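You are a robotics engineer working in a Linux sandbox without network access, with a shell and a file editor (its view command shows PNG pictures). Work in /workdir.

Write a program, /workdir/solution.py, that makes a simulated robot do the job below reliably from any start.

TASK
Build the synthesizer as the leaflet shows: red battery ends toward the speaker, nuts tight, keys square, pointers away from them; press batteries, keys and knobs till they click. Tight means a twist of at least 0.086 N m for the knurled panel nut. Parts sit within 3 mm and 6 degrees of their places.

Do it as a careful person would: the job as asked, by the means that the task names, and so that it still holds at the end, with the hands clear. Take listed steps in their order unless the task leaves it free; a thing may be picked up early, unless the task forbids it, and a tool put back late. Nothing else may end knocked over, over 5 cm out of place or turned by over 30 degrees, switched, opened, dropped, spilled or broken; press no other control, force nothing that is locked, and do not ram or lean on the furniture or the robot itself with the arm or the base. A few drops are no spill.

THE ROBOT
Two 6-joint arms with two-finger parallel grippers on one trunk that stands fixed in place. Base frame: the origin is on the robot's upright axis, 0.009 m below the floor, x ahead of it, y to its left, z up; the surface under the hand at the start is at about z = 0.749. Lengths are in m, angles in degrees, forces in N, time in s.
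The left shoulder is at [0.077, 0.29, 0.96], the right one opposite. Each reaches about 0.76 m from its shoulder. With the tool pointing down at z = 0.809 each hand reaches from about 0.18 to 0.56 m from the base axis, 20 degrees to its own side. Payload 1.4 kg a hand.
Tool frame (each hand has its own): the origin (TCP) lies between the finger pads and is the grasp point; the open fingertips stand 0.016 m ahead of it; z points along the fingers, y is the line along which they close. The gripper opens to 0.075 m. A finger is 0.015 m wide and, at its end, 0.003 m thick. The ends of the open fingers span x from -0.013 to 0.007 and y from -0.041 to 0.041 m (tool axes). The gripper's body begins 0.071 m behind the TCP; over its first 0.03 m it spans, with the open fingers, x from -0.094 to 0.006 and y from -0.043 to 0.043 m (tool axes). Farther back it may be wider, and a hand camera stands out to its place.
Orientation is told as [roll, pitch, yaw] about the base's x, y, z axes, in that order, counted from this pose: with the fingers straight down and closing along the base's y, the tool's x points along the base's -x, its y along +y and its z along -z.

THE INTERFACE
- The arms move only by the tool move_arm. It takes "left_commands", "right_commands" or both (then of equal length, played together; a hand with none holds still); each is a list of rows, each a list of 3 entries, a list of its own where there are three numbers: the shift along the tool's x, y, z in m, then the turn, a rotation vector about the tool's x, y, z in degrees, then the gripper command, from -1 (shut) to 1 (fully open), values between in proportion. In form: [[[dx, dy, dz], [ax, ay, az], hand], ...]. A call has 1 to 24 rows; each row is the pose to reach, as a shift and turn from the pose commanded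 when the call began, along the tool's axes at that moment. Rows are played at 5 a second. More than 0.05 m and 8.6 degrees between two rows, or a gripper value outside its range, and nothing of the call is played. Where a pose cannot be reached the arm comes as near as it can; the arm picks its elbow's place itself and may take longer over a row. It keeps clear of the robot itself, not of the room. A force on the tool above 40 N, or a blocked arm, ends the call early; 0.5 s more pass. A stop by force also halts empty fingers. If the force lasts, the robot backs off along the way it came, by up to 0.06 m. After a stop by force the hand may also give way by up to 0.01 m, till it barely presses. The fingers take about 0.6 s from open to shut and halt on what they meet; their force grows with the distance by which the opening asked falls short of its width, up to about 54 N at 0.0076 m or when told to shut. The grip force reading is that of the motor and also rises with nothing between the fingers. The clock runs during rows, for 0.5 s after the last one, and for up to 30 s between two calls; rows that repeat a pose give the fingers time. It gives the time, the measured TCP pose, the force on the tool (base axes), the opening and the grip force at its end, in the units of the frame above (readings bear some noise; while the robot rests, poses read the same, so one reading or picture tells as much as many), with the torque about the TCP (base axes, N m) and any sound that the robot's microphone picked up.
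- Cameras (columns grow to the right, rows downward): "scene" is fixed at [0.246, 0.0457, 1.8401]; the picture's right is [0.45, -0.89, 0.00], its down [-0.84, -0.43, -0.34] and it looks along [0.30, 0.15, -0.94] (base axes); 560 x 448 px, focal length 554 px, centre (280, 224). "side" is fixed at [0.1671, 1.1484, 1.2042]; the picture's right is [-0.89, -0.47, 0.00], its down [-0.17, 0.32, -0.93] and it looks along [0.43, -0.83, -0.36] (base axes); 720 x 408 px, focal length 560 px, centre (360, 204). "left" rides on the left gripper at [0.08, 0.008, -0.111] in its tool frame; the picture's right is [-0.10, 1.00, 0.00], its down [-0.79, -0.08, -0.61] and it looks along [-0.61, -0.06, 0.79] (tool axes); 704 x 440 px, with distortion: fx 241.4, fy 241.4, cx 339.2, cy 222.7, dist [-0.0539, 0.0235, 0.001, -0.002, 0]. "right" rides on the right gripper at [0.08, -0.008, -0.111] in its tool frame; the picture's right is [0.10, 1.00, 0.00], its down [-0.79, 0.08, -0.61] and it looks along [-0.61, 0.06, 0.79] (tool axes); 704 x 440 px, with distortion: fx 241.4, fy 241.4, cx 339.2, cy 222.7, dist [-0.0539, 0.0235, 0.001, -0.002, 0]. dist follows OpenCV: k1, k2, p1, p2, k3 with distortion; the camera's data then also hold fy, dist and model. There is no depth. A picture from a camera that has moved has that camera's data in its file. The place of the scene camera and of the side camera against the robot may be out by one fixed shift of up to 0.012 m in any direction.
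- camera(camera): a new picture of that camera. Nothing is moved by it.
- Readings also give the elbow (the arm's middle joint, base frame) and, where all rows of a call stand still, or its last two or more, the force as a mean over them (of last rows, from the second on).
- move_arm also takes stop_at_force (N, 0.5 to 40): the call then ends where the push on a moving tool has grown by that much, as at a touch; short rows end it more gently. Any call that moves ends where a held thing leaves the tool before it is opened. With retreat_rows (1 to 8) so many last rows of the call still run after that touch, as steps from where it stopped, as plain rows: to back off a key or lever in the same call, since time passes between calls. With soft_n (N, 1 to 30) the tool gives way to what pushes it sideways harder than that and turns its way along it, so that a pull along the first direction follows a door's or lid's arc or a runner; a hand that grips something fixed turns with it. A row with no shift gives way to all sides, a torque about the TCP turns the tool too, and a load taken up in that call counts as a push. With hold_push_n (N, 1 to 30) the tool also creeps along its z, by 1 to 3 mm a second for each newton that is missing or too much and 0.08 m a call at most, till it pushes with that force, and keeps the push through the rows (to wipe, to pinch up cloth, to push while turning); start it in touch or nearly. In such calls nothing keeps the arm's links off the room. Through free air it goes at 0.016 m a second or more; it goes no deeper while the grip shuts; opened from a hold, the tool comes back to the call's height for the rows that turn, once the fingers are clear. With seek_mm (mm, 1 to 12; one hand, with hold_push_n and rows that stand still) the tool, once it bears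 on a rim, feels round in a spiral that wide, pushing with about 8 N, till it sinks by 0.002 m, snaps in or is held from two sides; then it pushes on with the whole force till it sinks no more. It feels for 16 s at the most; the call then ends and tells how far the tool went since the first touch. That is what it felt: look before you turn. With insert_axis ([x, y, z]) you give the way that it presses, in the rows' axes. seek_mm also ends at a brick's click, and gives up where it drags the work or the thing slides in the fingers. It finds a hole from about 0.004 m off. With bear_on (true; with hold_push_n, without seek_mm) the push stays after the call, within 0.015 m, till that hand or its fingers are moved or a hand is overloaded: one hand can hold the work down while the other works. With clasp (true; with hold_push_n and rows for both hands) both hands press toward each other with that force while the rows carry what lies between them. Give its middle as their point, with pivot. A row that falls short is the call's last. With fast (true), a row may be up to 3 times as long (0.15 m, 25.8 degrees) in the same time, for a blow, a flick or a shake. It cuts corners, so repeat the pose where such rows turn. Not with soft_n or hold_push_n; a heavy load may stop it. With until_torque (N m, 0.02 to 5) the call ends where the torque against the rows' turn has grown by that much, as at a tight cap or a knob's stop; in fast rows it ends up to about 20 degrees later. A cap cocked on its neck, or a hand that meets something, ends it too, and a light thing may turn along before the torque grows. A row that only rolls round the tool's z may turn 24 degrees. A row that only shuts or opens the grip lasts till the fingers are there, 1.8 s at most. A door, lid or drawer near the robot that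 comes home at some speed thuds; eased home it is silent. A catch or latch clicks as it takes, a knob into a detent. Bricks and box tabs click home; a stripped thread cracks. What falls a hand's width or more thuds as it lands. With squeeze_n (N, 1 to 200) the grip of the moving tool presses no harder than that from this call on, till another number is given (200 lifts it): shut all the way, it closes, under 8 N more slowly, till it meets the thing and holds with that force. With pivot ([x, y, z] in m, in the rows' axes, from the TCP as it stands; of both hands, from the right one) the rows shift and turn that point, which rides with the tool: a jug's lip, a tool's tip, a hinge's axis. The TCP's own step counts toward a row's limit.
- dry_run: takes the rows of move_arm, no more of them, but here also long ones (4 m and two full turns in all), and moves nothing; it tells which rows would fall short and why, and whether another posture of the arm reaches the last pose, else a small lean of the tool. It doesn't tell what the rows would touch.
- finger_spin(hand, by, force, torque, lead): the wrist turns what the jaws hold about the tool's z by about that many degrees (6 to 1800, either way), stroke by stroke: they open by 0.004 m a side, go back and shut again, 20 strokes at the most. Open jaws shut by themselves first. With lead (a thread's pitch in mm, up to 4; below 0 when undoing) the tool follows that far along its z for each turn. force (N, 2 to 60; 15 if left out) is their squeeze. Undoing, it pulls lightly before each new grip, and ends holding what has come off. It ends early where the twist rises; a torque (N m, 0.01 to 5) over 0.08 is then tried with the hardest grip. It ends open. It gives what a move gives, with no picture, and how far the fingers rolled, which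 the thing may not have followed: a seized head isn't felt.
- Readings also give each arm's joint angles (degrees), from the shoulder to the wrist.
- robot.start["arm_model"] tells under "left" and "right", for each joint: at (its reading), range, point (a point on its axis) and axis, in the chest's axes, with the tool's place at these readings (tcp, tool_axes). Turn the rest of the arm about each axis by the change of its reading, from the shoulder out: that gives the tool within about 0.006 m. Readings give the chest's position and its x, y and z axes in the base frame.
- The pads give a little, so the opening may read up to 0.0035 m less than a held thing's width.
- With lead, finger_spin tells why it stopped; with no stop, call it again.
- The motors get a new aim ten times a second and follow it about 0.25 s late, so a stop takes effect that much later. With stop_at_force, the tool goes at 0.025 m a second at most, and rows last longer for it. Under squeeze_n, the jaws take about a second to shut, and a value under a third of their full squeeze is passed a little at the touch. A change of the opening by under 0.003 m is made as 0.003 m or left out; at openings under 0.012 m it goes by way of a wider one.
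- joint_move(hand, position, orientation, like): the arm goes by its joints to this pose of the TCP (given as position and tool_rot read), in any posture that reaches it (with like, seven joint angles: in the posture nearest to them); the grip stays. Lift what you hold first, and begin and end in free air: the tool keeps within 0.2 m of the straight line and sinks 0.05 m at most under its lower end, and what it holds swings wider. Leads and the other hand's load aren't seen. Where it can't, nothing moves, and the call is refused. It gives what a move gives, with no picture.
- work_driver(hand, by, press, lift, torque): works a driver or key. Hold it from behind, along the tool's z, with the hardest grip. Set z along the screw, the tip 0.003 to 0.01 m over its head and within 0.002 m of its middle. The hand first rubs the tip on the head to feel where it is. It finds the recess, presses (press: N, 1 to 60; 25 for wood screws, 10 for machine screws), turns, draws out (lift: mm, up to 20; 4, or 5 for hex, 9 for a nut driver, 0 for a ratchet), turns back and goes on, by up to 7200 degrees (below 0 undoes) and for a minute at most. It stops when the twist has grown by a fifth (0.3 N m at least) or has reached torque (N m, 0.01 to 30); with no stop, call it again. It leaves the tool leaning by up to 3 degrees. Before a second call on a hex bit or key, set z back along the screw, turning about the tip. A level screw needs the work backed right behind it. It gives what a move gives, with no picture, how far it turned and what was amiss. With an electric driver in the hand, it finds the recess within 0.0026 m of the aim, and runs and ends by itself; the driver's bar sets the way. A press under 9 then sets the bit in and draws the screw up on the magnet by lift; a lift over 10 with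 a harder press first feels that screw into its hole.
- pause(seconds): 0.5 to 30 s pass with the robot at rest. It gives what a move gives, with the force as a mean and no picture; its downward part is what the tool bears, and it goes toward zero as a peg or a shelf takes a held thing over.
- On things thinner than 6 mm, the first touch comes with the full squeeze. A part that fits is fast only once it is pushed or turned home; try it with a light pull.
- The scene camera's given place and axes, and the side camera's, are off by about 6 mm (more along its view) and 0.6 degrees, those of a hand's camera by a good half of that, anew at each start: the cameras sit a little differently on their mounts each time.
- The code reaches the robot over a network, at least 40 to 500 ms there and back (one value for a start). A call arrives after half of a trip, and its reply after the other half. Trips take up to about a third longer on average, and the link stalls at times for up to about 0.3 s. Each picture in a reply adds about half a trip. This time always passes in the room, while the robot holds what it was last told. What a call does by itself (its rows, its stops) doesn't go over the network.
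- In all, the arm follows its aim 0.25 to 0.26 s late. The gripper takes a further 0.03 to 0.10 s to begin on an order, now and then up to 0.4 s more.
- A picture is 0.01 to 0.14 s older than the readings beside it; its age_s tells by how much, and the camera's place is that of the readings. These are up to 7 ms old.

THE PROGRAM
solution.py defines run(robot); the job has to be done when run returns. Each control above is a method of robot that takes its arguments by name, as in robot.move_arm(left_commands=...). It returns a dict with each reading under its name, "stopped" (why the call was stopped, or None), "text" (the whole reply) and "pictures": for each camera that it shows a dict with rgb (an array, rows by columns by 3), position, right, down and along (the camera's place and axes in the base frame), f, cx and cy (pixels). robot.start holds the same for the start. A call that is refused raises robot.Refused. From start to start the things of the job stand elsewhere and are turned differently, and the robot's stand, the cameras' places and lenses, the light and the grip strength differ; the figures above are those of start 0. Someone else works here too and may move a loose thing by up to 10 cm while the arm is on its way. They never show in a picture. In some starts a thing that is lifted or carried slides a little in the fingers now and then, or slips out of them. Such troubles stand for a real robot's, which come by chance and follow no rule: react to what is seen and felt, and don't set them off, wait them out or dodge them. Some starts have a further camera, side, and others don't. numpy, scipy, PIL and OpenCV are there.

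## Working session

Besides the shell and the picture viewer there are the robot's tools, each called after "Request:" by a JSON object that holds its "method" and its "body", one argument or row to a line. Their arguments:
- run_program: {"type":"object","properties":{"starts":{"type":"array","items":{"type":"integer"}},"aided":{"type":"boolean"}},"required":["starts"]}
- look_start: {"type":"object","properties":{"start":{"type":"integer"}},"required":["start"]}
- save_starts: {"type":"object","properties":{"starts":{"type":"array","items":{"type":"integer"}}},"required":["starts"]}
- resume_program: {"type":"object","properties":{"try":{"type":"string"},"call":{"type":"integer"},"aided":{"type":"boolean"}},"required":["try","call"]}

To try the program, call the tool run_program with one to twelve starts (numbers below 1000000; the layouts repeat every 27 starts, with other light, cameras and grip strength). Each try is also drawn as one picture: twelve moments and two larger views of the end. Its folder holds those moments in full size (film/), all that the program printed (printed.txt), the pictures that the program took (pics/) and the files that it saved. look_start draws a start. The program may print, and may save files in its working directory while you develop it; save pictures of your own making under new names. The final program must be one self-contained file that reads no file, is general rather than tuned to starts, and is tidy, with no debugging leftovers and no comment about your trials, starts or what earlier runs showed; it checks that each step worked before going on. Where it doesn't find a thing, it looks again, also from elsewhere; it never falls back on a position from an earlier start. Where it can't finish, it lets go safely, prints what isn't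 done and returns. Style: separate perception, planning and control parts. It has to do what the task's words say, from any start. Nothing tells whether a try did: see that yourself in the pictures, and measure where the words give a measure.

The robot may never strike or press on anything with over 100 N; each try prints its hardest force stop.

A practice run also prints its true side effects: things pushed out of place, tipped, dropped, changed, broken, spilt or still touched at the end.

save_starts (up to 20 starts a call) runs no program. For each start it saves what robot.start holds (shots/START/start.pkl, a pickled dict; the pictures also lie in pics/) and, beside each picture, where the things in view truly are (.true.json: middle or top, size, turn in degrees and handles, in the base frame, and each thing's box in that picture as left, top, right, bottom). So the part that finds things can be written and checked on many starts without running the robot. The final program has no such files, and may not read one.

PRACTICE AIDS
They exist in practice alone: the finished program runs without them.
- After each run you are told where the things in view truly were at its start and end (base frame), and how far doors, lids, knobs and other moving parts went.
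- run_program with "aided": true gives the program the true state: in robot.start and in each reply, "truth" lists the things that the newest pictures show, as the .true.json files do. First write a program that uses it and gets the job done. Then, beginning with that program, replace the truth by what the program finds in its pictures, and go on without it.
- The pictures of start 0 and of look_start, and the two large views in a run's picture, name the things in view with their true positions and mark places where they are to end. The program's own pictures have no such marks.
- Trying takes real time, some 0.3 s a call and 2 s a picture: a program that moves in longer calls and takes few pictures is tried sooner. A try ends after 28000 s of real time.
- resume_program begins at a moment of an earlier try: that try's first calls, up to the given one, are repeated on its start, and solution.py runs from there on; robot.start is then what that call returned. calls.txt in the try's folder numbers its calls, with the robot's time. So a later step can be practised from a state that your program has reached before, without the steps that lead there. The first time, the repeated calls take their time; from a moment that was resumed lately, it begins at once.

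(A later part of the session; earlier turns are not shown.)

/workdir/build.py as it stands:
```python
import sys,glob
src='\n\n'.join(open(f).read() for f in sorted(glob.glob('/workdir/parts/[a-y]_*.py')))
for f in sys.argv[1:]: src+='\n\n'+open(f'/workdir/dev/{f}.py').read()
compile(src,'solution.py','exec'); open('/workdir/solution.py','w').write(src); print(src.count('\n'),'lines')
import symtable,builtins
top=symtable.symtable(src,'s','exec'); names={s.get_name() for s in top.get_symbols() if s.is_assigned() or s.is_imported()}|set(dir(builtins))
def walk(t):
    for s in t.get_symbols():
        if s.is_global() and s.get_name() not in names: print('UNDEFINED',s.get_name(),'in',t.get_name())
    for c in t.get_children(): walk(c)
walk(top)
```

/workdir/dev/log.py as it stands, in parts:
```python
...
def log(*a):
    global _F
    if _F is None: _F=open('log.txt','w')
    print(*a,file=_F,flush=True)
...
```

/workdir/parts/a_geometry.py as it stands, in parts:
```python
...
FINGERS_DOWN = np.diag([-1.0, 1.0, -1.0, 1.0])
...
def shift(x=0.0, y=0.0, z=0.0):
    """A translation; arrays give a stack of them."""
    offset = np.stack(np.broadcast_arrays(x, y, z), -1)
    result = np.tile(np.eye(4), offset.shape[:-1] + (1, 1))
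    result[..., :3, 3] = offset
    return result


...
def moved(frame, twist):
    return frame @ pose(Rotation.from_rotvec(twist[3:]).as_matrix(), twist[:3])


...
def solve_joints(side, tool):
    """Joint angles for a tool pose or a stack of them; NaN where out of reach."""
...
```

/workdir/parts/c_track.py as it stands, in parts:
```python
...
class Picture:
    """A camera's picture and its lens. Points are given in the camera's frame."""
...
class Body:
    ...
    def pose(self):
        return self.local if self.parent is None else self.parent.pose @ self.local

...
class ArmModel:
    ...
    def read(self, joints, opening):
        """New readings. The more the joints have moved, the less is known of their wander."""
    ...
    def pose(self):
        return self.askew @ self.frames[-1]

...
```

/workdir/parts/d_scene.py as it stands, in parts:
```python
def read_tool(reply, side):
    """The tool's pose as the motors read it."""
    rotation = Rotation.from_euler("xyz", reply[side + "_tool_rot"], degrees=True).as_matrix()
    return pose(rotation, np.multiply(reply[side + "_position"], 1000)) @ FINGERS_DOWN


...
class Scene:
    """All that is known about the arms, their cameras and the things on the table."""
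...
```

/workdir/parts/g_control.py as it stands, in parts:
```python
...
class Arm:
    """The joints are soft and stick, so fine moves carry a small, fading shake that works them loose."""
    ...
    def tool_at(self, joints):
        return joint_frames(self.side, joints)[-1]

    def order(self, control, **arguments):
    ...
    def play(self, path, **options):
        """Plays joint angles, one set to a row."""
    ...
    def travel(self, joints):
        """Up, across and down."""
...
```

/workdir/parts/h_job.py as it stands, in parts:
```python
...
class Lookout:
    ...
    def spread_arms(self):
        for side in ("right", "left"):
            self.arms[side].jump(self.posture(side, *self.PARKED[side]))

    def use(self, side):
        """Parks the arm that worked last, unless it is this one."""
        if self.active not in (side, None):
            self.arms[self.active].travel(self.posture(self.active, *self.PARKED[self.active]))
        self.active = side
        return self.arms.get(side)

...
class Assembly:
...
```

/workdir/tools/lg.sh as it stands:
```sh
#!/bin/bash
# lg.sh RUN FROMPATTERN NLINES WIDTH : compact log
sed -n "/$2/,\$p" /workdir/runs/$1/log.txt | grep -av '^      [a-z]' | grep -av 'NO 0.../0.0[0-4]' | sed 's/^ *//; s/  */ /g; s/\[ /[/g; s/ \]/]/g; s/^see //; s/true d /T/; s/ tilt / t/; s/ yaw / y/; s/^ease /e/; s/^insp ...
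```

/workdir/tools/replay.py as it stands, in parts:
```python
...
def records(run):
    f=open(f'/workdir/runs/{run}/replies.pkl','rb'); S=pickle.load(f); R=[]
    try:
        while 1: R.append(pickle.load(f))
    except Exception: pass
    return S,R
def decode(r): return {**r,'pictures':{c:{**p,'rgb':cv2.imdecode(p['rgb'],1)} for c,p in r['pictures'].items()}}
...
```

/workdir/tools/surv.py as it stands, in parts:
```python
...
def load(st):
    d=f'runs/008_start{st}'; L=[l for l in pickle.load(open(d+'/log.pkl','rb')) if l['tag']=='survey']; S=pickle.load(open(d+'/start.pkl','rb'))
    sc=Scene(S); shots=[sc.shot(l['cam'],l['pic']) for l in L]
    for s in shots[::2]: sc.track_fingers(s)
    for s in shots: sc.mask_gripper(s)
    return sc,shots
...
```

```bash
cd /workdir && tools/lg.sh 019_start49 'install circuit' 40 600 | head -40
```

```text
> install circuit board #196 t459; 
> inspect circuit board #196 t459; in table [735.9 310.5 19.] [-117.3 0.1 -0.1][T[-4.1 -2.5 6.5] y-0.3 t0]; 
> pick circuit board Move(8.2 left w6 t45 x4 relay to [484. 372. 736.] -120) #202 t470; #204 board 0.59/0.87; e8 [-2.5 -0.7 -3.4] ; e8 [0.9 -0.2 2.6] ; #208 board 0.56/0.86; e8 [1.9 0.8 2.5] ; e8 [-0.7 -0. -5.3] ; e8 [1.5 1.1 3.4] ; 
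!! pick Setback the fingers don't get down #212; 
> inspect circuit board #214 t502; in table [735.9 309.7 19.] [-117.4 0.1 -0.1][T[-4.1 -3.3 6.5] y-0.4 t0]; 
> pick circuit board Move(9.9 left w6 t50 x-0 relay to [484. 372. 736.] -120) #220 t512; #222 board 0.61/0.90; e8 [-1.1 2.4 0.] ; e8 [0.9 0.1 2.6] ; #226 board 0.57/0.89; e8 [-0.8 -0.3 -6.2] ; e8 [1.5 1.3 3.8] ; 
!! pick Setback the fingers don't get down #228; 
> inspect circuit board #230 t538; in table [735.9 310. 19.] [-117.4 0.1 -0.1][T[-4.1 -3. 6.5] y-0.4 t0]; 
> pick circuit board Move(10.4 left w6 t50 x7 relay to [484. 372. 737.] -120) #236 t547; #238 board 0.51/0.53; e8 [1.2 -0.3 5.3] ; e8 [1.2 -1.8 3.6] ; #242 board 0.49/0.55; e8 [-0.7 -0.4 -3.] ; e8 [-3.4 -0.8 -5.1] ; e8 [-1. 0.8 -9.9] ; e8 [3.7 0.6 8.1] ; 
!! pick Setback the fingers don't get down #246; 
> inspect circuit board #248 t579; in table [736.3 310.8 19.] [-117.6 0.1 -0.1][T[-3.7 -2.2 6.5] y0.4 t0]; 
> pick circuit board Move(13.6 left w6 t50 x2 relay to [484. 372. 736.] -120) #254 t589; #256 board 0.60/0.90; e8 [-1.6 -1.1 -2.7] ; e8 [-0. 1.4 -3.1] ; e8 [2.5 0.4 0.4] ; #260 board 0.58/0.88; e8 [-2.7 0.3 -6.6] ; 
!! pick Setback the fingers don't get down #262; 
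> inspect circuit board #264 t615; in table [736.3 310.1 19.] [-117.7 0.1 -0.1][T[-3.7 -2.9 6.5] y0.3 t0]; 
> pick circuit board Move(14.6 left w6 t50 x7 relay to [484. 372. 736.] -120) #270 t625; #272 board 0.56/0.50; e8 [2.5 -1.2 4.7] ; e8 [-1.2 -0.3 -5.8] ; e8 [-1.3 1. -1.5] ; #276 board 0.50/0.56; e8 [4.6 -2.8 9.6] ; e8 [-2. -0.5 -2.5] ; e8 [1.6 -0. 4.9] ; 
!! pick Setback the fingers don't get down #280; 
> inspect circuit board #282 t657; in table [738. 311.8 19.] [-117.7 0.1 -0.1][T[-4. -2.2 6.5] y0.3 t0]; 
> pick circuit board Move(15.9 left w6 t50 x38 relay to [484. 372. 736.] -120) #288 t668; #290 board 0.59/0.88; #292 board 0.56/0.85; e8 [0.6 1.3 -1.9] ; e8 [1.1 0.1 3.5] ; e8 [-0.5 -0.6 -4.6] ; grip 13.0 ; 
!! pick Setback the circuit board isn't well between the fingers #297; 
> inspect circuit board #299 t696; in table [746.1 298.2 19.2] [-134.2 0.1 -0.2][T[-3.9 -2.8 6.6] y-0.2 t0]; 
> pick circuit board Move(17.8 left w6 t50 x7 relay to [484. 372. 736.] -120) #305 t705; #307 board 0.54/0.51; e8 [-0.5 -0.5 3.1] ; e8 [-2.9 0.6 -8.1] ; e8 [0.7 -0.3 2.5] ; #311 board 0.50/0.55; e8 [2.5 -1.7 4.7] ; e8 [-2.1 0.8 -1.4] ; e8 [-1. -1.4 -2.2] ; e8 [-1.8 0. -3.6] ; grip 0.0 ; 
!! pick Setback the circuit board isn't well between the fingers #316; 
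> inspect circuit board #318 t740; in table [779.8 302. 15.] [-138.7 -2.6 0.9][T[-5.2 -3. 6.4] y0.3 t3]; 
> pick circuit board Move(23.6 left w6 t50 x45 relay to [484. 372. 736.] -120) #324 t749; #326 board 0.58/0.86; e8 [0.5 1.2 3.] ; #330 board 0.57/0.82; e8 [2. -1.1 5.2] ; e8 [1.1 1. -4.] ; e8 [-1.1 0.5 -5.9] ; e8 [-0.4 -0.2 2.4] ; 
!! pick Setback the fingers don't get down #334; 
!! install Lost the circuit board can't be brought home #336; 
LEFT 13; mem 275 cpu 66 calls 339 time 788.6; 
```

```bash
cd /workdir && cat > /tmp/j.py <<'E'
exec(open('/workdir/tools/st.py').read().split("if __name__")[0])
S,R=records(sys.argv[1])
for n in range(int(sys.argv[2]),int(sys.argv[3])+1):
    name,kw,r=R[n-1]
    if name=='camera': continue
    side='left' if 'left_commands' in kw or kw.get('hand')=='left' else 'right'
    rows=kw.get(side+'_commands',[[[0,0,0],[0,0,0],0]])
    print(n,r['time'],len(rows),np.round(np.multiply(rows[-1][0],1000),1),solve_joints(side,read_tool(r,side)).round(1),r[side+'_joint angles'],read_tool(r,side)[:3,3].round(1),r[side+'_wrist_force'],[l[:150] for l in r['text'].split('\n') if l and not l.startswith(('left_','right_','chest','time'))])
E
python /tmp/j.py 019_start49 203 212;python /tmp/j.py 019_start49 237 246; cp /tmp/j.py tools/jl.py
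```

```text
203 474.0 11 [-31.2 -50.9  57.4] [ 1.4 70.3 39.7 23.4 -1.8 -1.4] [-1.4, 70.3, 0.0, 39.7, 23.4, 91.8, 1.4] [722.9 320.8 823.7] [-2.7, -0.7, 1.7] ["left joints allow a turn about the tool's z of: [120.0, -120.0]"]
205 478.3 16 [14.6 -2.  13.3] [ 0.9 71.8 43.8 18.7 -2.4 -1.1] [-0.9, 71.7, 0.0, 43.8, 18.6, 92.3, 1.0] [718.9 316.3 792.1] [-4.5, 0.4, 0.5] ["left joints allow a turn about the tool's z of: [120.0, -120.0]"]
206 481.8 14 [-1.6  0.7 -0.3] [ 1.  71.7 43.  18.8 -2.1 -1. ] [-1.0, 71.8, 0.0, 42.8, 18.8, 92.2, 1.1] [722.3 316.9 798.2] [-2.0, -0.4, -0.1] ["left joints allow a turn about the tool's z of: [120.0, -120.0]"]
207 485.3 14 [0.6 0.1 0.3] [ 1.  71.8 43.3 18.7 -2.  -0.9] [-1.0, 71.8, 0.0, 43.2, 18.7, 92.1, 0.9] [721.1 317.1 795.5] [2.5, -1.0, 0.3] ["left joints allow a turn about the tool's z of: [120.0, -120.0]"]
209 489.3 15 [11.5  0.3 10.9] [ 1.1 74.2 42.1 17.6 -2.2 -1.1] [-1.1, 74.2, 0.0, 42.3, 17.4, 92.1, 1.0] [722.5 318.  778.4] [1.8, -0.1, -0.7] ["left joints allow a turn about the tool's z of: [120.0, -120.0]"]
210 492.8 14 [ 0.1 -0.2 -1. ] [ 1.1 73.2 43.4 16.9 -2.1 -1.2] [-1.1, 73.2, 0.0, 43.4, 17.0, 92.2, 1.2] [722.3 318.1 782.8] [-1.1, -1.0, 0.1] ["left joints allow a turn about the tool's z of: [120.0, -120.0]"]
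211 496.3 14 [ 1.8 -0.3  0.8] [ 1.  73.9 43.8 16.7 -2.1 -1.1] [-1.0, 73.8, 0.0, 44.0, 16.6, 92.2, 1.2] [719. 317. 773.] [2.8, -0.3, -1.6] ["left joints allow a turn about the tool's z of: [120.0, -120.0]"]
212 499.8 14 [-3.1  0.3 -1.1] [ 1.1 73.3 42.8 17.6 -2.1 -1.1] [-1.1, 73.3, 0.0, 42.7, 17.6, 92.0, 1.1] [722.6 318.4 784.8] [-4.1, -1.1, 0.7] ["left joints allow a turn about the tool's z of: [120.0, -120.0]"]
237 550.6 9 [-26.1 -55.4  57.3] [ -4.1  74.5  34.6  26.  -28.5 -26.1] [4.1, 74.6, 0.0, 34.4, 26.0, 118.4, 26.1] [722.4 315.  816.5] [4.6, -0.9, -0.3] ["left joints allow a turn about the tool's z of: [20.0, -90.0]"]
239 554.9 16 [15.1 -1.4 11.6] [ -4.3  75.1  37.3  22.2 -28.3 -25.8] [4.4, 75.0, 0.0, 37.4, 22.1, 118.3, 25.8] [722.9 311.8 800.9] [0.4, -0.8, 0.9] ["left joints allow a turn about the tool's z of: [30.0, -90.0]"]
240 558.4 14 [1.1 0.4 0.8] [ -4.5  75.4  37.   22.3 -28.5 -26. ] [4.5, 75.5, 0.0, 36.8, 22.4, 118.5, 26.0] [722.9 310.3 799.2] [3.5, -0.5, -0.2] ["left joints allow a turn about the tool's z of: [30.0, -90.0]"]
241 562.0 14 [0.7 0.6 0.6] [ -4.3  76.6  35.4  23.5 -28.3 -25.9] [4.3, 76.6, 0.0, 35.5, 23.4, 118.3, 25.9] [721.8 312.4 793.6] [-5.6, 0.1, 0.3] ["left joints allow a turn about the tool's z of: [20.0, -90.0]"]
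243 566.4 16 [12.2  1.2 10.2] [ -4.3  77.9  36.7  21.  -28.7 -25.9] [4.3, 77.9, 0.0, 36.7, 21.0, 118.6, 25.9] [720.9 312.9 776.4] [0.0, -0.4, -0.4] ["left joints allow a turn about the tool's z of: [20.0, -90.0]"]
244 569.9 14 [-2.1 -0.3 -0.9] [ -4.3  76.8  38.9  19.9 -28.3 -25.8] [4.3, 76.9, 0.0, 38.8, 20.0, 118.3, 25.8] [718.7 312.6 776.2] [-1.5, -0.2, -0.2] ["left joints allow a turn about the tool's z of: [30.0, -90.0]"]
245 573.4 14 [-2.6 -0.7  0. ] [ -4.1  80.4  31.9  23.8 -28.4 -25.8] [4.1, 80.2, 0.0, 32.5, 23.5, 118.3, 25.7] [722.8 314.4 773.4] [5.5, -1.2, -1.0] ["left joints allow a turn about the tool's z of: [20.0, -90.0]"]
246 576.9 14 [-1.6 -0.5 -2.8] [ -4.2  77.5  34.   22.9 -28.3 -25.9] [4.2, 77.3, 0.0, 34.3, 22.7, 118.4, 25.9] [726.8 313.3 794.5] [-2.2, 0.6, 0.0] ["left joints allow a turn about the tool's z of: [20.0, -90.0]"]
```

```bash
cd /workdir && cat > tools/jerr.py <<'E'
# collects joint errors after shaken moves
exec(open('/workdir/tools/st.py').read().split("if __name__")[0])
import glob
out={}
for d in sorted(glob.glob('/workdir/runs/'+sys.argv[1])):
    f=open(d+'/replies.pkl','rb'); pickle.load(f); n=0; cmd={}; rows_=[]
    while 1:
        try: name,kw,r=pickle.load(f); n+=1
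        except Exception: break
        if isinstance(r,str) or name=='camera': continue
        if name=='joint_move':
            cmd[kw['hand']]=pose(Rotation.from_euler('xyz',kw['orientation'],degrees=True).as_matrix(),np.multiply(kw['position'],1000))@FINGERS_DOWN; continue
        side='left' if 'left_commands' in kw else 'right'; rows=kw[side+'_commands']
        if r['stopped']: cmd={}; continue
        if 'out of reach' in r['text']: cmd.pop(side,None)
        if side not in cmd: continue
        cmd[side]=moved(cmd[side],np.r_[np.multiply(rows[-1][0],1000),np.radians(rows[-1][1])])
        if len(rows)>=14 and np.sum(np.diff(np.sign(np.diff([x[1][2] for x in rows[-13:]])))!=0)>9:
            j=solve_joints(side,cmd[side]); rows_.append(np.r_[n,side=='left',j,solve_joints(side,read_tool(r,side))-j,(read_tool(r,side)-cmd[side])[:3,3],len(rows)])
    out[d.split('/')[-1]]=np.array(rows_)
pickle.dump(out,open('/tmp/jerr.pkl','wb'))
for k,A in out.items():
    for left in (1,0):
        s=f'{k} {"LR"[1-left]}'
        for lo,hi in ((0,48),(48,62),(62,85),(85,170)):
            B=A[(A[:,1]==left)&(A[:,4]>=lo)&(A[:,4]<hi)&(A[:,17]<18)]
            s+=f' | {len(B):3d} '+(f'{1.48*np.median(abs(B[:,9]-np.median(B[:,9]))):.2f} {1.48*np.median(abs(B[:,10]-np.median(B[:,10]))):.2f} z{1.48*np.median(abs(B[:,16]-np.median(B[:,16]))):.1f}' if len(B)>2 else ' '*14)
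        print(s)
E
python tools/jerr.py '01[89]*'
```

```text
018_start0 L |   0                |   0                |   2                |   0               
018_start0 R |   0                |   0                |   0                |   0               
018_start1 L |   3 0.34 0.54 z1.2 |  11 0.25 0.34 z1.1 |  17 0.14 0.30 z1.3 | 140 0.14 0.23 z0.6
018_start1 R |   0                |  23 0.24 0.30 z1.9 |  13 0.19 0.23 z0.9 |   9 0.12 0.19 z0.6
018_start12 L |   0                |   8 0.19 0.39 z0.4 |  22 0.13 0.23 z0.9 | 118 0.10 0.13 z0.4
018_start12 R |   0                |   4 0.19 0.28 z0.3 |  39 0.11 0.28 z1.1 |  32 0.08 0.10 z0.5
018_start2 L |   0                |  36 0.16 0.45 z1.4 |   7 0.05 0.16 z0.9 | 143 0.12 0.16 z0.5
018_start2 R |   0                |   0                |   8 0.08 0.19 z0.6 |   1               
018_start20 L |  29 0.52 1.24 z2.2 |   8 0.25 0.20 z3.5 |  14 0.23 0.28 z1.7 |  28 0.11 0.22 z0.9
018_start20 R |   0                |   0                |   0                |   0               
018_start22 L |  30 0.47 0.68 z3.6 |  23 0.16 0.46 z1.9 |  42 0.28 0.43 z2.0 |  72 0.15 0.19 z0.9
018_start22 R |   0                |  32 0.25 0.38 z2.2 |  41 0.21 0.34 z1.6 |  49 0.16 0.21 z1.1
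018_start6 L |   7 0.27 0.87 z3.8 |   0                |  14 0.13 0.14 z1.2 |  25 0.08 0.11 z0.8
018_start6 R |   0                |   0                |   6 0.11 0.36 z1.3 |   0               
018_start9 L |   0                |   0                |   9 0.12 0.12 z0.6 |  15 0.21 0.10 z0.7
018_start9 R |   0                |  16 0.13 0.43 z2.7 |  12 0.15 0.20 z1.2 |   0               
019_start27 L |  11 0.31 0.73 z2.7 |  11 0.22 0.22 z1.8 |  12 0.11 0.20 z0.6 |  87 0.10 0.16 z0.5
019_start27 R |  15 0.27 0.17 z2.3 |  12 0.13 0.24 z1.8 |   8 0.19 0.22 z1.4 |   8 0.18 0.29 z0.8
019_start28 L |   7 0.61 0.82 z3.6 |  12 0.36 0.44 z2.6 |  24 0.17 0.41 z1.8 | 135 0.16 0.20 z0.7
019_start28 R |   0                |   7 0.16 0.59 z3.1 |  18 0.11 0.43 z1.6 |   8 0.12 0.16 z0.7
019_start30 L |   9 0.48 0.34 z2.1 |   6 0.18 0.20 z2.4 |  15 0.10 0.16 z1.1 | 104 0.13 0.16 z0.7
019_start30 R |  13 0.60 0.43 z6.6 |  16 0.14 0.24 z1.7 |  25 0.17 0.53 z1.2 |  12 0.18 0.26 z1.6
019_start33 L |  19 0.43 0.78 z2.4 |  12 0.18 0.25 z0.6 |  36 0.23 0.41 z1.8 | 127 0.15 0.19 z0.7
019_start33 R |   0                |   3 0.16 0.04 z0.2 |  17 0.19 0.50 z1.0 |   0               
019_start36 L |   7 0.21 0.39 z1.8 |   6 0.75 0.48 z3.3 |  58 0.22 0.33 z1.6 | 121 0.15 0.21 z0.7
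019_start36 R |  12 0.31 0.24 z1.2 |   4 0.13 0.39 z0.6 |  31 0.37 0.36 z2.1 |  13 0.10 0.31 z0.4
019_start38 L |   4 0.13 0.52 z2.1 |   6 0.04 0.18 z0.6 |  13 0.13 0.17 z2.3 |  65 0.11 0.17 z0.7
019_start38 R |   5 0.16 0.61 z2.5 |  22 0.10 0.35 z1.3 |  28 0.14 0.18 z0.7 |  38 0.10 0.18 z0.5
019_start47 L |   5 0.25 0.40 z1.4 |  15 0.15 0.35 z2.4 |  16 0.16 0.36 z0.8 |  97 0.15 0.16 z0.5
019_start47 R |   0                |  11 0.10 0.24 z1.1 |  17 0.12 0.33 z1.2 |   0               
019_start49 L |  50 0.46 0.86 z4.8 |  17 0.36 0.57 z2.4 |   3 0.27 0.00 z1.4 |  16 0.21 0.28 z1.0
019_start49 R |   0                |   0                |   0                |   0               
```

```bash
cd /workdir && cat > dev/e5.py <<'E'
def main(robot):
    A=Assembly(robot); L=A.lookout; L.spread_arms(); rng=np.random.default_rng(1)
    F=Arm.FRICTION
    def alt(s): return s*(-1.)**np.arange(len(s),0,-1)
    P={'cur':np.outer(-alt(np.linspace(3,.8,12)),F),
       'long':np.outer(alt(np.linspace(3,.3,23)),F),
       'low':np.outer(alt(np.linspace(1.6,.3,12)),F),
       'same':np.outer(alt(np.linspace(2.5,.4,12)),abs(F)),
       'sh':np.outer(alt(np.linspace(3,.8,12)),F*[1,1,0,1,1,1]),
       'none':np.zeros((3,6)),
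       'big':np.outer(alt(np.linspace(5,1,20)),F*[.6,1,1.4,.6,.6,.6]),
       'null':np.outer(alt(np.linspace(3,.6,16)),F*[1,1,2.3,1,1,1]),
       'slow':np.outer(np.repeat(alt(np.linspace(2.2,.6,11)),2),F)}
    for side,j0 in (('left',[0,63,40,30,0,0]),('right',[5,65,35,30,-10,0])):
        arm=L.use(side); j0=np.array(j0,float); arm.travel(j0)
        for name,D in P.items():
            E=[]
            for k in range(9):
                T=shift(*rng.uniform([-2,-2,-5],[1,2,5]))@arm.tool_at(j0); j=solve_joints(side,T)
                arm.play([j]+list(j+D)[:22]+[j])
                E.append(np.r_[(arm.tool_at(arm.model.reading)-T)[:3,3],(arm.model.reading-j)[1:4]])
            E=np.array(E); log(side,name,E.mean(0),E.std(0),E[:,2].round(1))
E
python build.py log e5
```

```text
2135 lines
```

Request:
{"method": "run_program", "body": {
  "starts": [49,30],
  "aided": true
}}

```text
start 49: the program ran to its end; ended at 121 s after 31 calls; force stops 0; side effects: none; picture: runs/020_start49/film.png
truly, at the start (base frame, m): synthesizer plinth middle [0.495, 0.123, 0.764], turned -4.0 degrees; speaker middle [0.621, 0.51, 0.745], turned 134.0 degrees; circuit board middle [0.74, 0.313, 0.761], turned -117.0 degrees; front panel middle [0.65, -0.243, 0.751], turned -105.0 degrees; battery middle [0.535, 0.284, 0.746], turned -53.0 degrees; battery middle [0.694, 0.388, 0.746], turned -151.0 degrees; knurled panel nut middle [0.442, -0.315, 0.746], turned -78.0 degrees; knurled panel nut middle [0.356, -0.111, 0.738], turned 34.0 degrees; key cap middle [0.602, -0.08, 0.738], turned 157.0 degrees; key cap middle [0.619, -0.15, 0.746], turned 113.0 degrees; key cap middle [0.572, -0.222, 0.746], turned -105.0 degrees; key cap middle [0.56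, -0.27, 0.746], turned -105.0 degrees; key cap middle [0.547, -0.319, 0.746], turned -105.0 degrees; red knob middle [0.418, -0.236, 0.747], turned 13.0 degrees; yellow knob middle [0.455, -0.255, 0.747], turned -67.0 degrees; green knob middle [0.438, -0.185, 0.747], turned 71.0 degrees
truly, at the end (base frame, m): synthesizer plinth middle [0.495, 0.123, 0.764], turned -4.0 degrees; speaker middle [0.621, 0.51, 0.745], turned 134.0 degrees; circuit board middle [0.74, 0.313, 0.761], turned -117.0 degrees; front panel middle [0.65, -0.243, 0.751], turned -105.0 degrees; battery middle [0.535, 0.284, 0.746], turned -53.0 degrees; battery middle [0.694, 0.388, 0.746], turned -151.0 degrees; knurled panel nut middle [0.442, -0.315, 0.746], turned -78.0 degrees; knurled panel nut middle [0.356, -0.111, 0.738], turned 34.0 degrees; key cap middle [0.602, -0.08, 0.738], turned 157.0 degrees; key cap middle [0.619, -0.15, 0.746], turned 113.0 degrees; key cap middle [0.572, -0.222, 0.746], turned -105.0 degrees; key cap middle [0.56, -0.27, 0.746], turned -105.0 degrees; key cap middle [0.547, -0.319, 0.746], turned -105.0 degrees; red knob middle [0.418, -0.236, 0.747], turned 13.0 degrees; yellow knob middle [0.455, -0.255, 0.747], turned -67.0 degrees; green knob middle [0.438, -0.185, 0.747], turned 71.0 degrees
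CRASH

start 30: the program ran to its end; ended at 124 s after 31 calls; force stops 0; side effects: none; picture: runs/020_start30/film.png
truly, at the start (base frame, m): synthesizer plinth middle [0.406, 0.155, 0.778], turned 175.0 degrees; speaker middle [0.62, 0.508, 0.763], turned -149.0 degrees; circuit board middle [0.649, 0.374, 0.775], turned -110.0 degrees; front panel middle [0.597, -0.189, 0.764], turned -99.0 degrees; battery middle [0.469, 0.409, 0.76], turned -177.0 degrees; battery middle [0.548, 0.354, 0.76], turned 109.0 degrees; knurled panel nut middle [0.446, -0.045, 0.759], turned 77.0 degrees; knurled panel nut middle [0.417, -0.077, 0.759], turned 141.0 degrees; key cap middle [0.571, -0.044, 0.755], turned -31.0 degrees; key cap middle [0.526, -0.127, 0.759], turned -99.0 degrees; key cap middle [0.549, -0.093, 0.759], turned 57.0 degrees; key cap middle [0.51, -0.226, 0.759], turned -99.0 degrees; key cap middle [0.541, -0.19, 0.759], turned 10.0 degrees; red knob middle [0.332, -0.007, 0.753], turned 69.0 degrees; yellow knob middle [0.311, -0.065, 0.753], turned 114.0 degrees; green knob middle [0.348, -0.165, 0.753], turned 2.0 degrees
truly, at the end (base frame, m): synthesizer plinth middle [0.406, 0.155, 0.778], turned 175.0 degrees; speaker middle [0.62, 0.508, 0.763], turned -149.0 degrees; circuit board middle [0.649, 0.374, 0.775], turned -110.0 degrees; front panel middle [0.597, -0.189, 0.764], turned -99.0 degrees; battery middle [0.469, 0.409, 0.76], turned -177.0 degrees; battery middle [0.548, 0.354, 0.76], turned 109.0 degrees; knurled panel nut middle [0.446, -0.045, 0.759], turned 77.0 degrees; knurled panel nut middle [0.417, -0.077, 0.759], turned 141.0 degrees; key cap middle [0.571, -0.044, 0.755], turned -31.0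 degrees; key cap middle [0.526, -0.127, 0.759], turned -99.0 degrees; key cap middle [0.549, -0.093, 0.759], turned 57.0 degrees; key cap middle [0.51, -0.226, 0.759], turned -99.0 degrees; key cap middle [0.541, -0.19, 0.759], turned 10.0 degrees; red knob middle [0.332, -0.007, 0.753], turned 69.0 degrees; yellow knob middle [0.311, -0.065, 0.753], turned 114.0 degrees; green knob middle [0.348, -0.165, 0.753], turned 2.0 degrees
CRASH
```

```bash
cd /workdir && cat runs/020_start*/log.txt | cut -c1-220
```

```text
left cur [-0.04 -0.09 -1.48  0.15 -0.02 -0.04] [1.09 0.42 4.57 0.26 0.69 0.44] [-6.8  2.3  0.1  4.7  2.   2.7 -7.1 -3.4 -7.8]
left long [-0.31  0.08 -1.87  0.2  -0.07  0.09] [0.75 0.9  3.69 0.25 0.49 0.28] [ 1.5 -2.1 -7.4  2.2 -1.1  3.8 -6.8 -2.3 -4.7]
left low [ 0.36  0.3   0.66  0.21 -0.56  0.36] [0.69 0.51 2.11 0.16 0.43 0.27] [-0.4 -2.2  0.7  3.   1.7  1.9  3.8 -2.9  0.3]
  # 31 move_arm REFUSED row 3 steps farther than a row can; nothing moved
Traceback (most recent call last):
  File "solution.py", line 1404, in order
    reply = self.scene.readings = control(**arguments)
                                  ~~~~~~~^^^^^^^^^^^^^
  File "solution.py", line 2075, in call
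    try: r=getattr(s.robot,name)(**kw)
           ~~~~~~~~~~~~~~~~~~~~~^^^^^^
Refused: row 3 steps farther than a row can; nothing moved

The above exception was the direct cause of the following exception:

Traceback (most recent call last):
  File "solution.py", line 2109, in run
    try: main(spy)
         ~~~~^^^^^
  File "solution.py", line 2133, in main
    arm.play([j]+list(j+D)[:22]+[j])
    ~~~~~~~~^^^^^^^^^^^^^^^^^^^^^^^^
  File "solution.py", line 1420, in play
    self.order(self.robot.move_arm, **{self.side + "_commands": rows}, **options)
    ~~~~~~~~~~^^^^^^^^^^^^^^^^^^^^^^^^^^^^^^^^^^^^^^^^^^^^^^^^^^^^^^^^^^^^^^^^^^^
  File "solution.py", line 1406, in order
    raise Setback(str(refusal)) from refusal
<run_path>.Setback: row 3 steps farther than a row can; nothing moved

mem 97 cpu 0 calls 31 time 123.7
left cur [-0.48  0.12 -1.93  0.14  0.04  0.04] [1.11 1.03 2.66 0.42 0.76 0.34] [-5.9 -5.6 -0.5 -1.3 -0.9  1.3  2.2 -3.  -3.7]
left long [-0.69  0.41 -5.24  0.48 -0.02  0.04] [0.83 0.89 3.05 0.31 0.7  0.42] [-5.2 -4.  -9.9 -7.7  1.7 -4.5 -4.4 -6.1 -7.1]
left low [-0.96 -0.12 -5.06  0.46 -0.07  0.17] [1.09 0.62 2.92 0.31 0.69 0.32] [ -8.4  -5.   -1.5  -2.7  -5.6  -1.9 -10.8  -6.1  -3.6]
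  # 31 move_arm REFUSED row 3 steps farther than a row can; nothing moved
Traceback (most recent call last):
  File "solution.py", line 1404, in order
    reply = self.scene.readings = control(**arguments)
                                  ~~~~~~~^^^^^^^^^^^^^
  File "solution.py", line 2075, in call
    try: r=getattr(s.robot,name)(**kw)
           ~~~~~~~~~~~~~~~~~~~~~^^^^^^
Refused: row 3 steps farther than a row can; nothing moved

The above exception was the direct cause of the following exception:

Traceback (most recent call last):
  File "solution.py", line 2109, in run
    try: main(spy)
         ~~~~^^^^^
  File "solution.py", line 2133, in main
    arm.play([j]+list(j+D)[:22]+[j])
    ~~~~~~~~^^^^^^^^^^^^^^^^^^^^^^^^
  File "solution.py", line 1420, in play
    self.order(self.robot.move_arm, **{self.side + "_commands": rows}, **options)
    ~~~~~~~~~~^^^^^^^^^^^^^^^^^^^^^^^^^^^^^^^^^^^^^^^^^^^^^^^^^^^^^^^^^^^^^^^^^^^
  File "solution.py", line 1406, in order
    raise Setback(str(refusal)) from refusal
<run_path>.Setback: row 3 steps farther than a row can; nothing moved

mem 97 cpu 0 calls 31 time 120.7
```

```bash
cd /workdir && cat > dev/e5.py <<'E'
def main(robot):
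    A=Assembly(robot); L=A.lookout; L.spread_arms(); rng=np.random.default_rng(1)
    F=Arm.FRICTION
    def alt(s): return s*(-1.)**np.arange(len(s),0,-1)
    P={'cur0':np.outer(-alt(np.linspace(3,.8,12)),F),
       'same':np.outer(alt(np.linspace(1.7,.3,12)),abs(F)),
       'sh':np.outer(alt(np.linspace(2.5,.5,12)),F*[1,1,0,1,1,1]),
       'el':np.outer(alt(np.linspace(4,.8,12)),F*[1,0,1,.6,.6,.6]),
       'none':np.zeros((3,6)),
       'big':np.outer(alt(np.linspace(5,1,20)),F*[.6,1,1.4,.6,.6,.6]),
       'null':np.outer(alt(np.linspace(3,.6,16)),F*[1,1,2.3,1,1,1]),
       'slow':np.outer(np.repeat(alt(np.linspace(2.2,.6,11)),2),F),
       'slowsame':np.outer(np.repeat(alt(np.linspace(1.5,.3,11)),2),abs(F))}
    for side,j0 in (('left',[0,63,40,30,0,0]),):
        arm=L.use(side); j0=np.array(j0,float); arm.travel(j0)
        for name,D in P.items():
            E=[]
            for k in range(9):
                T=shift(*rng.uniform([-2,-2,-5],[1,2,5])*(name!='cur0'))@arm.tool_at(j0); j=solve_joints(side,T)
                try: arm.play([j]+list(j+D)[:22]+[j])
                except Setback: continue
                E.append(np.r_[(arm.tool_at(arm.model.reading)-T)[:3,3],(arm.model.reading-j)[1:4]])
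            E=np.array(E)
            if len(E): log(side,name,E.mean(0),E.std(0),E[:,2].round(1))
        for jj in (1,2):
            E=[]
            for d in np.r_[np.arange(0,2.6,.25),np.arange(2.25,-2.6,-.25),np.arange(-2.25,.1,.25)]:
                arm.play([j0+d*np.eye(6)[jj]]); E.append((d,(arm.model.reading-j0)[jj]))
            log(jj,*[f'{a:.2f}:{b:.2f}' for a,b in E])
E
python build.py log e5
```

```text
2142 lines
```

Request:
{"method": "run_program", "body": {
  "starts": [49],
  "aided": true
}}

```text
start 49: the program ran to its end; ended at 410 s after 166 calls; force stops 0; side effects: none; picture: runs/021_start49/film.png
truly, at the start (base frame, m): synthesizer plinth middle [0.495, 0.123, 0.764], turned -4.0 degrees; speaker middle [0.621, 0.51, 0.745], turned 134.0 degrees; circuit board middle [0.74, 0.313, 0.761], turned -117.0 degrees; front panel middle [0.65, -0.243, 0.751], turned -105.0 degrees; battery middle [0.535, 0.284, 0.746], turned -53.0 degrees; battery middle [0.694, 0.388, 0.746], turned -151.0 degrees; knurled panel nut middle [0.442, -0.315, 0.746], turned -78.0 degrees; knurled panel nut middle [0.356, -0.111, 0.738], turned 34.0 degrees; key cap middle [0.602, -0.08, 0.738], turned 157.0 degrees; key cap middle [0.619, -0.15, 0.746], turned 113.0 degrees; key cap middle [0.572, -0.222, 0.746], turned -105.0 degrees; key cap middle [0.56, -0.27, 0.746], turned -105.0 degrees; key cap middle [0.547, -0.319, 0.746], turned -105.0 degrees; red knob middle [0.418, -0.236, 0.747], turned 13.0 degrees; yellow knob middle [0.455, -0.255, 0.747], turned -67.0 degrees; green knob middle [0.438, -0.185, 0.747], turned 71.0 degrees
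truly, at the end (base frame, m): synthesizer plinth middle [0.495, 0.123, 0.764], turned -4.0 degrees; speaker middle [0.621, 0.51, 0.745], turned 134.0 degrees; circuit board middle [0.74, 0.313, 0.761], turned -117.0 degrees; front panel middle [0.65, -0.243, 0.751], turned -105.0 degrees; battery middle [0.535, 0.284, 0.746], turned -53.0 degrees; battery middle [0.694, 0.388, 0.746], turned -151.0 degrees; knurled panel nut middle [0.442, -0.315, 0.746], turned -78.0 degrees; knurled panel nut middle [0.356, -0.111, 0.738], turned 34.0 degrees; key cap middle [0.602, -0.08, 0.738], turned 157.0 degrees; key cap middle [0.619, -0.15, 0.746], turned 113.0 degrees; key cap middle [0.572, -0.222, 0.746], turned -105.0 degrees; key cap middle [0.56, -0.27, 0.746], turned -105.0 degrees; key cap middle [0.547, -0.319, 0.746], turned -105.0 degrees; red knob middle [0.418, -0.236, 0.747], turned 13.0 degrees; yellow knob middle [0.455, -0.255, 0.747], turned -67.0 degrees; green knob middle [0.438, -0.185, 0.747], turned 71.0 degrees
```

```bash
cd /workdir && cat runs/021_start*/log.txt | cut -c1-620
```

```text
left cur0 [-0.2   0.29 -0.81  0.11 -0.1   0.11] [0.73 0.84 3.24 0.5  0.67 0.34] [-1.9  1.5  3.9  1.8 -1.7 -2.4  2.3 -3.3 -7.1]
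left same [-0.18  0.27 -0.75  0.23 -0.38  0.34] [1.28 0.77 3.2  0.37 0.91 0.46] [-0.   5.5 -1.6  1.3 -6.7 -2.5  1.  -0.6 -3.2]
left sh [-1.1  -0.07 -4.17  0.23  0.23  0.  ] [1.   0.79 3.91 0.55 0.91 0.51] [ -3.9  -3.8  -7.3   0.   -8.6  -2.3  -2.7   2.  -11. ]
left el [-0.16 -0.34 -0.47  0.08 -0.1   0.11] [0.85 0.96 4.59 0.38 0.62 0.4 ] [-2.   5.7 -1.  -7.8 -6.6  5.7  2.8 -2.7  1.6]
left none [ 0.18 -0.37 -0.24  0.2  -0.36  0.23] [1.35 0.5  4.2  0.52 0.87 0.49] [ 6.4  1.2  4.8  1.4 -1.6 -1.2 -4.5 -8.2 -0.5]
left big [-0.38 -0.36 -0.72  0.04  0.02  0.06] [1.15 0.76 4.63 0.44 0.67 0.4 ] [ 5.4 -0.8 -6.6 -3.1 -1.2  5.1 -8.8  0.2  3.2]
left null [-0.72  0.3  -1.85  0.05  0.18  0.01] [1.01 0.58 3.57 0.14 0.57 0.34] [-7.6 -3.5  2.4  0.4 -2.5  1.   3.2 -3.7 -6.2]
left slow [-0.53 -0.1  -1.68  0.08  0.11  0.01] [1.22 0.9  3.8  0.22 0.77 0.43] [-5.1  2.6 -0.1  2.6  0.3  1.5 -8.5 -5.8 -2.7]
left slowsame [-0.85 -0.06 -4.26  0.31  0.13 -0.  ] [0.99 0.46 3.29 0.23 0.68 0.45] [-7.4 -8.6 -1.4  0.  -4.2 -7.1 -3.4  0.7 -7.2]
1 0.00:-0.26 0.25:-0.21 0.50:-0.25 0.75:-0.06 1.00:-0.11 1.25:0.48 1.50:0.55 1.75:0.50 2.00:1.49 2.25:1.77 2.50:1.66 2.25:1.57 2.00:1.62 1.75:1.62 1.50:1.62 1.25:1.61 1.00:1.38 0.75:0.94 0.50:0.94 0.25:0.58 0.00:0.42 -0.25:0.34 -0.50:0.13 -0.75:-0.45 -1.00:-0.56 -1.25:-0.61 -1.50:-0.94 -1.75:-1.06 -2.00:-1.44 -2.25:-1.48 -2.50:-2.09 -2.25:-2.04 -2.00:-2.09 -1.75:-2.06 -1.50:-2.03 -1.25:-1.99 -1.00:-2.05 -0.75:-1.57 -0.50:-1.64 -0.25:-1.13 0.00:-1.13
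2 0.00:0.70 0.25:1.05 0.50:0.71 0.75:0.55 1.00:1.37 1.25:1.81 1.50:2.10 1.75:3.09 2.00:2.91 2.25:3.15 2.50:2.29 2.25:2.12 2.00:1.88 1.75:1.77 1.50:1.38 1.25:1.17 1.00:2.18 0.75:1.95 0.50:1.07 0.25:0.92 0.00:0.25 -0.25:-0.27 -0.50:-0.21 -0.75:-1.04 -1.00:-0.99 -1.25:-0.40 -1.50:-0.24 -1.75:-0.40 -2.00:-0.56 -2.25:-1.23 -2.50:-1.11 -2.25:-0.77 -2.00:-0.00 -1.75:-0.14 -1.50:-0.03 -1.25:-0.01 -1.00:0.99 -0.75:0.58 -0.50:1.27 -0.25:2.02 0.00:1.13
mem 97 cpu 1 calls 166 time 409.7
```

```bash
cd /workdir && cat > /tmp/k.py <<'E'
exec(open('/workdir/tools/st.py').read().split("if __name__")[0])
S,R=records('019_start49'); sc=Scene(S)
for n in (204,208,222,226,238,242,256,260,272,276,290,292):
    p=R[n-1][2]['pictures']['left']; a=read_tool(R[n-2][2],'left'); b=Picture(decode(R[n-1][2])['pictures']['left']).reported@inv(sc.mounts['left'])
    print(n,(b-a)[:3,3].round(2),R[n-1][2].get('time'),R[n-2][2]['time'])
S,R=records('021_start49')
for name,kw,r in R[-82:]:
    T=read_tool(r,'left'); print(np.round(kw['left_commands'][-1][1][1],2),(solve_joints('left',T)-[0,63,40,30,0,0]).round(2),r['left_wrist_force'],r['left_ft_torque'], r['right_position'])
E
python /tmp/k.py | awk 'NR<=12 || NR>53'
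```

```text
204 [-0.02  0.09  0.13] None 474.0
208 [-0.11  0.02 -0.24] None 485.3
222 [-0.01 -0.17 -0.28] None 516.4
226 [-0.02 -0.2   0.1 ] None 527.9
238 [-0.3  -0.81 -1.32] None 550.6
242 [ 0.71 -0.01  0.89] None 562.0
256 [-0.16 -0.    0.09] None 593.7
260 [-0.54  0.9  -0.46] None 605.1
272 [ 0.06 -0.05 -1.37] None 629.0
276 [ 0.1   0.06 -0.06] None 640.5
290 [-0.85 -0.1  -0.81] None 673.4
292 [-0.05  0.02  0.33] None 677.6
0.0 [-0.03 -0.97  0.7  -0.23 -0.07 -0.16] [-0.3, -0.5, 1.1] [-0.01, 0.01, 0.0] [0.2222, -0.493, 0.9271]
0.25 [-0.05 -1.05  1.05 -0.39 -0.09 -0.17] [1.1, -0.7, 0.1] [-0.02, 0.04, 0.01] [0.2222, -0.493, 0.9271]
0.25 [-0.1  -0.88  0.71  0.17 -0.12 -0.2 ] [-1.0, 0.0, 0.6] [0.0, -0.01, 0.04] [0.2222, -0.493, 0.9271]
0.25 [-0.04 -0.72  0.55  0.27 -0.08 -0.17] [1.5, -0.6, 0.9] [0.03, 0.02, 0.01] [0.2222, -0.493, 0.9271]
0.25 [-0.01 -0.67  1.37  0.39 -0.05 -0.15] [-4.4, 0.7, -0.5] [-0.01, 0.01, 0.0] [0.2222, -0.493, 0.9271]
0.25 [-0.03 -0.64  1.81 -0.17 -0.07 -0.16] [1.6, -0.2, 0.3] [0.06, 0.01, 0.06] [0.2222, -0.493, 0.9271]
0.25 [-0.06 -0.64  2.1  -0.06 -0.09 -0.18] [-3.0, -0.4, -0.1] [-0.01, 0.0, -0.03] [0.2222, -0.493, 0.9271]
0.25 [-0.12 -0.59  3.09 -0.5  -0.15 -0.15] [-5.0, 0.5, -0.5] [0.01, -0.05, 0.02] [0.2222, -0.493, 0.9271]
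0.25 [-0.07 -0.48  2.91 -0.33 -0.02 -0.12] [-1.8, 0.8, -0.5] [0.01, -0.01, 0.04] [0.2222, -0.493, 0.9271]
0.25 [-0.09 -0.59  3.15 -0.56 -0.03 -0.13] [1.6, -0.1, -0.4] [0.01, 0.03, 0.01] [0.2222, -0.493, 0.9271]
0.25 [-0.02 -0.34  2.29  0.45 -0.06 -0.16] [-1.7, 0.5, 0.3] [0.0, -0.04, -0.02] [0.2221, -0.493, 0.9271]
-0.25 [-0.02 -0.4   2.12  0.27 -0.06 -0.16] [4.3, -0.2, 0.1] [-0.02, 0.04, -0.02] [0.2222, -0.493, 0.9271]
-0.25 [-0.07 -0.36  1.88  0.47 -0.02 -0.12] [-2.5, 0.1, -0.8] [0.01, -0.02, 0.04] [0.2222, -0.493, 0.9271]
-0.25 [-0.03 -0.31  1.77  0.54 -0.06 -0.16] [-2.2, -0.4, -0.2] [0.02, -0.02, 0.01] [0.2222, -0.493, 0.9271]
-0.25 [-0.02 -0.39  1.38  0.5  -0.06 -0.16] [-3.5, -0.9, 0.8] [0.0, 0.02, 0.02] [0.2222, -0.493, 0.9271]
-0.25 [-0.06 -0.36  1.17  0.6  -0.09 -0.18] [-2.9, 0.3, -0.1] [-0.02, 0.0, 0.0] [0.2221, -0.493, 0.9271]
-0.25 [-0.07 -0.37  2.18 -0.71 -0.02 -0.12] [2.6, 0.8, 0.1] [-0.01, -0.01, -0.01] [0.2221, -0.493, 0.9271]
-0.25 [-0.08 -0.47  1.95 -0.38 -0.03 -0.12] [-2.6, -0.7, 0.0] [0.0, 0.01, 0.0] [0.2221, -0.493, 0.9271]
-0.25 [-0.01 -0.24  1.07  0.07 -0.05 -0.15] [-3.7, -0.4, -0.5] [0.02, -0.01, -0.02] [0.2221, -0.493, 0.9271]
-0.25 [-0.07 -0.42  0.92  0.   -0.02 -0.12] [-2.3, 0.2, -1.3] [0.03, -0.05, -0.01] [0.2221, -0.493, 0.9271]
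-0.25 [-0.06 -0.34  0.25 -0.01 -0.02 -0.11] [-4.5, -0.4, -1.1] [-0.04, -0.02, -0.04] [0.2222, -0.493, 0.9271]
-0.25 [-0.07 -0.51 -0.27  0.38 -0.02 -0.11] [1.2, -0.1, 0.5] [-0.03, 0.0, 0.0] [0.2221, -0.493, 0.9271]
-0.25 [-0.03 -0.4  -0.21  0.1  -0.07 -0.16] [-1.1, -0.5, 0.2] [0.02, -0.01, 0.0] [0.2221, -0.493, 0.9271]
-0.25 [-0.02 -0.31 -1.04  0.55 -0.07 -0.15] [-3.6, -0.2, -0.1] [0.01, -0.03, -0.01] [0.2221, -0.493, 0.9271]
-0.25 [ 0.02 -0.38 -0.99  0.47 -0.04 -0.12] [-2.6, -0.1, 0.0] [0.05, -0.01, 0.02] [0.2221, -0.493, 0.9271]
-0.25 [-0.   -0.25 -0.4  -0.35 -0.05 -0.14] [-3.6, 0.1, -1.0] [0.01, -0.01, -0.01] [0.2222, -0.493, 0.9271]
-0.25 [-0.02 -0.52 -0.24 -0.74 -0.07 -0.15] [4.7, 0.0, -1.5] [-0.02, 0.0, 0.02] [0.2221, -0.493, 0.9271]
-0.25 [-0.1  -0.57 -0.4  -0.63 -0.05 -0.13] [5.5, -0.6, 0.4] [-0.01, 0.0, 0.04] [0.2222, -0.493, 0.9271]
-0.25 [-0.06 -0.41 -0.56 -0.53 -0.02 -0.11] [0.5, 0.1, -0.1] [-0.02, 0.01, 0.03] [0.2221, -0.493, 0.9271]
-0.25 [-0.04 -0.45 -1.23 -0.41 -0.08 -0.15] [4.8, -0.2, -0.3] [-0.02, -0.01, -0.02] [0.2221, -0.493, 0.9271]
-0.25 [-0.09 -0.54 -1.11 -0.35 -0.12 -0.19] [-2.0, -0.1, 0.1] [-0.04, 0.01, 0.01] [0.2221, -0.493, 0.9271]
0.25 [-0.04 -0.43 -0.77 -0.5  -0.08 -0.16] [2.4, -0.9, -0.8] [0.0, 0.01, -0.01] [0.2221, -0.493, 0.9271]
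0.25 [-0.04 -0.56 -0.   -0.54 -0.08 -0.16] [-4.6, -0.4, -0.5] [-0.01, -0.03, 0.02] [0.2221, -0.493, 0.9271]
0.25 [-0.05 -0.48 -0.14 -0.58 -0.01 -0.1 ] [-4.7, 0.3, -0.4] [0.0, -0.06, 0.02] [0.2221, -0.493, 0.9271]
0.25 [-0.07 -0.59 -0.03 -0.69 -0.03 -0.11] [0.8, 0.3, -0.1] [0.0, 0.01, -0.01] [0.2221, -0.493, 0.9271]
0.25 [-0.02 -0.6  -0.01 -0.49 -0.07 -0.15] [2.4, -0.2, 1.0] [0.03, -0.02, 0.0] [0.2221, -0.493, 0.9271]
0.25 [ 0.01 -0.73  0.99 -0.86 -0.04 -0.13] [-0.8, -0.8, 0.8] [-0.03, 0.01, -0.03] [0.2221, -0.493, 0.9271]
0.25 [-0.03 -0.55  0.58 -0.22 -0.07 -0.16] [-4.0, -0.3, -0.6] [-0.01, -0.02, -0.01] [0.2221, -0.493, 0.9271]
0.25 [ 0.01 -0.64  1.27 -0.74 -0.04 -0.13] [-4.2, 0.2, -1.0] [-0.02, -0.03, 0.05] [0.2221, -0.493, 0.9271]
0.25 [-0.   -0.73  2.02 -1.19 -0.05 -0.14] [2.4, -0.2, 0.6] [0.01, 0.02, 0.01] [0.2221, -0.493, 0.9271]
0.25 [ 0.03 -0.67  1.13 -0.05 -0.02 -0.12] [2.6, -0.5, -0.5] [-0.03, 0.02, 0.01] [0.2221, -0.493, 0.9271]
```

```bash
cd /workdir && cat > dev/e5.py <<'E'
def main(robot):
    A=Assembly(robot); L=A.lookout; L.spread_arms(); rng=np.random.default_rng(1)
    arm=L.use('left'); j0=np.array([0,63,40,30,0,0],float); arm.travel(j0); T=arm.tool_at(j0)
    def rep(name,f,n=10):
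        E=[]
        for k in range(n):
            f(k); E.append(np.r_[(arm.tool_at(arm.model.reading)-T)[:3,3],(arm.model.reading-j0)[1:4]])
        E=np.array(E); log(name,'z',E[:,2].round(1),'el',E[:,4].round(2))
    def zero(k,n=1,g=1): arm.order(robot.move_arm,left_commands=[[[0,0,0],[0,0,0],g]]*n)
    rep('zero',zero); rep('zero4',lambda k:zero(k,4)); rep('grip',lambda k:zero(k,2,[0,.5][k%2]))
    rep('pause',lambda k:arm.order(robot.pause,seconds=.5))
    rep('same',lambda k:arm.play([j0]))
    rep('tiny',lambda k:arm.play([j0+[0,0,0,0,0,.02*(k%2)]]))
    rep('roll',lambda k:arm.play([j0+[0,0,0,0,0,2*(k%2)]]))
    rep('roll+3',lambda k:arm.play([j0+[0,0,0,0,0,2*(k%2)]]*4))
    rep('other',lambda k:arm.order(robot.move_arm,right_commands=[[[0,0,.001*(-1)**k],[0,0,0],1]]))
E
python build.py log e5
```

```text
2129 lines
```

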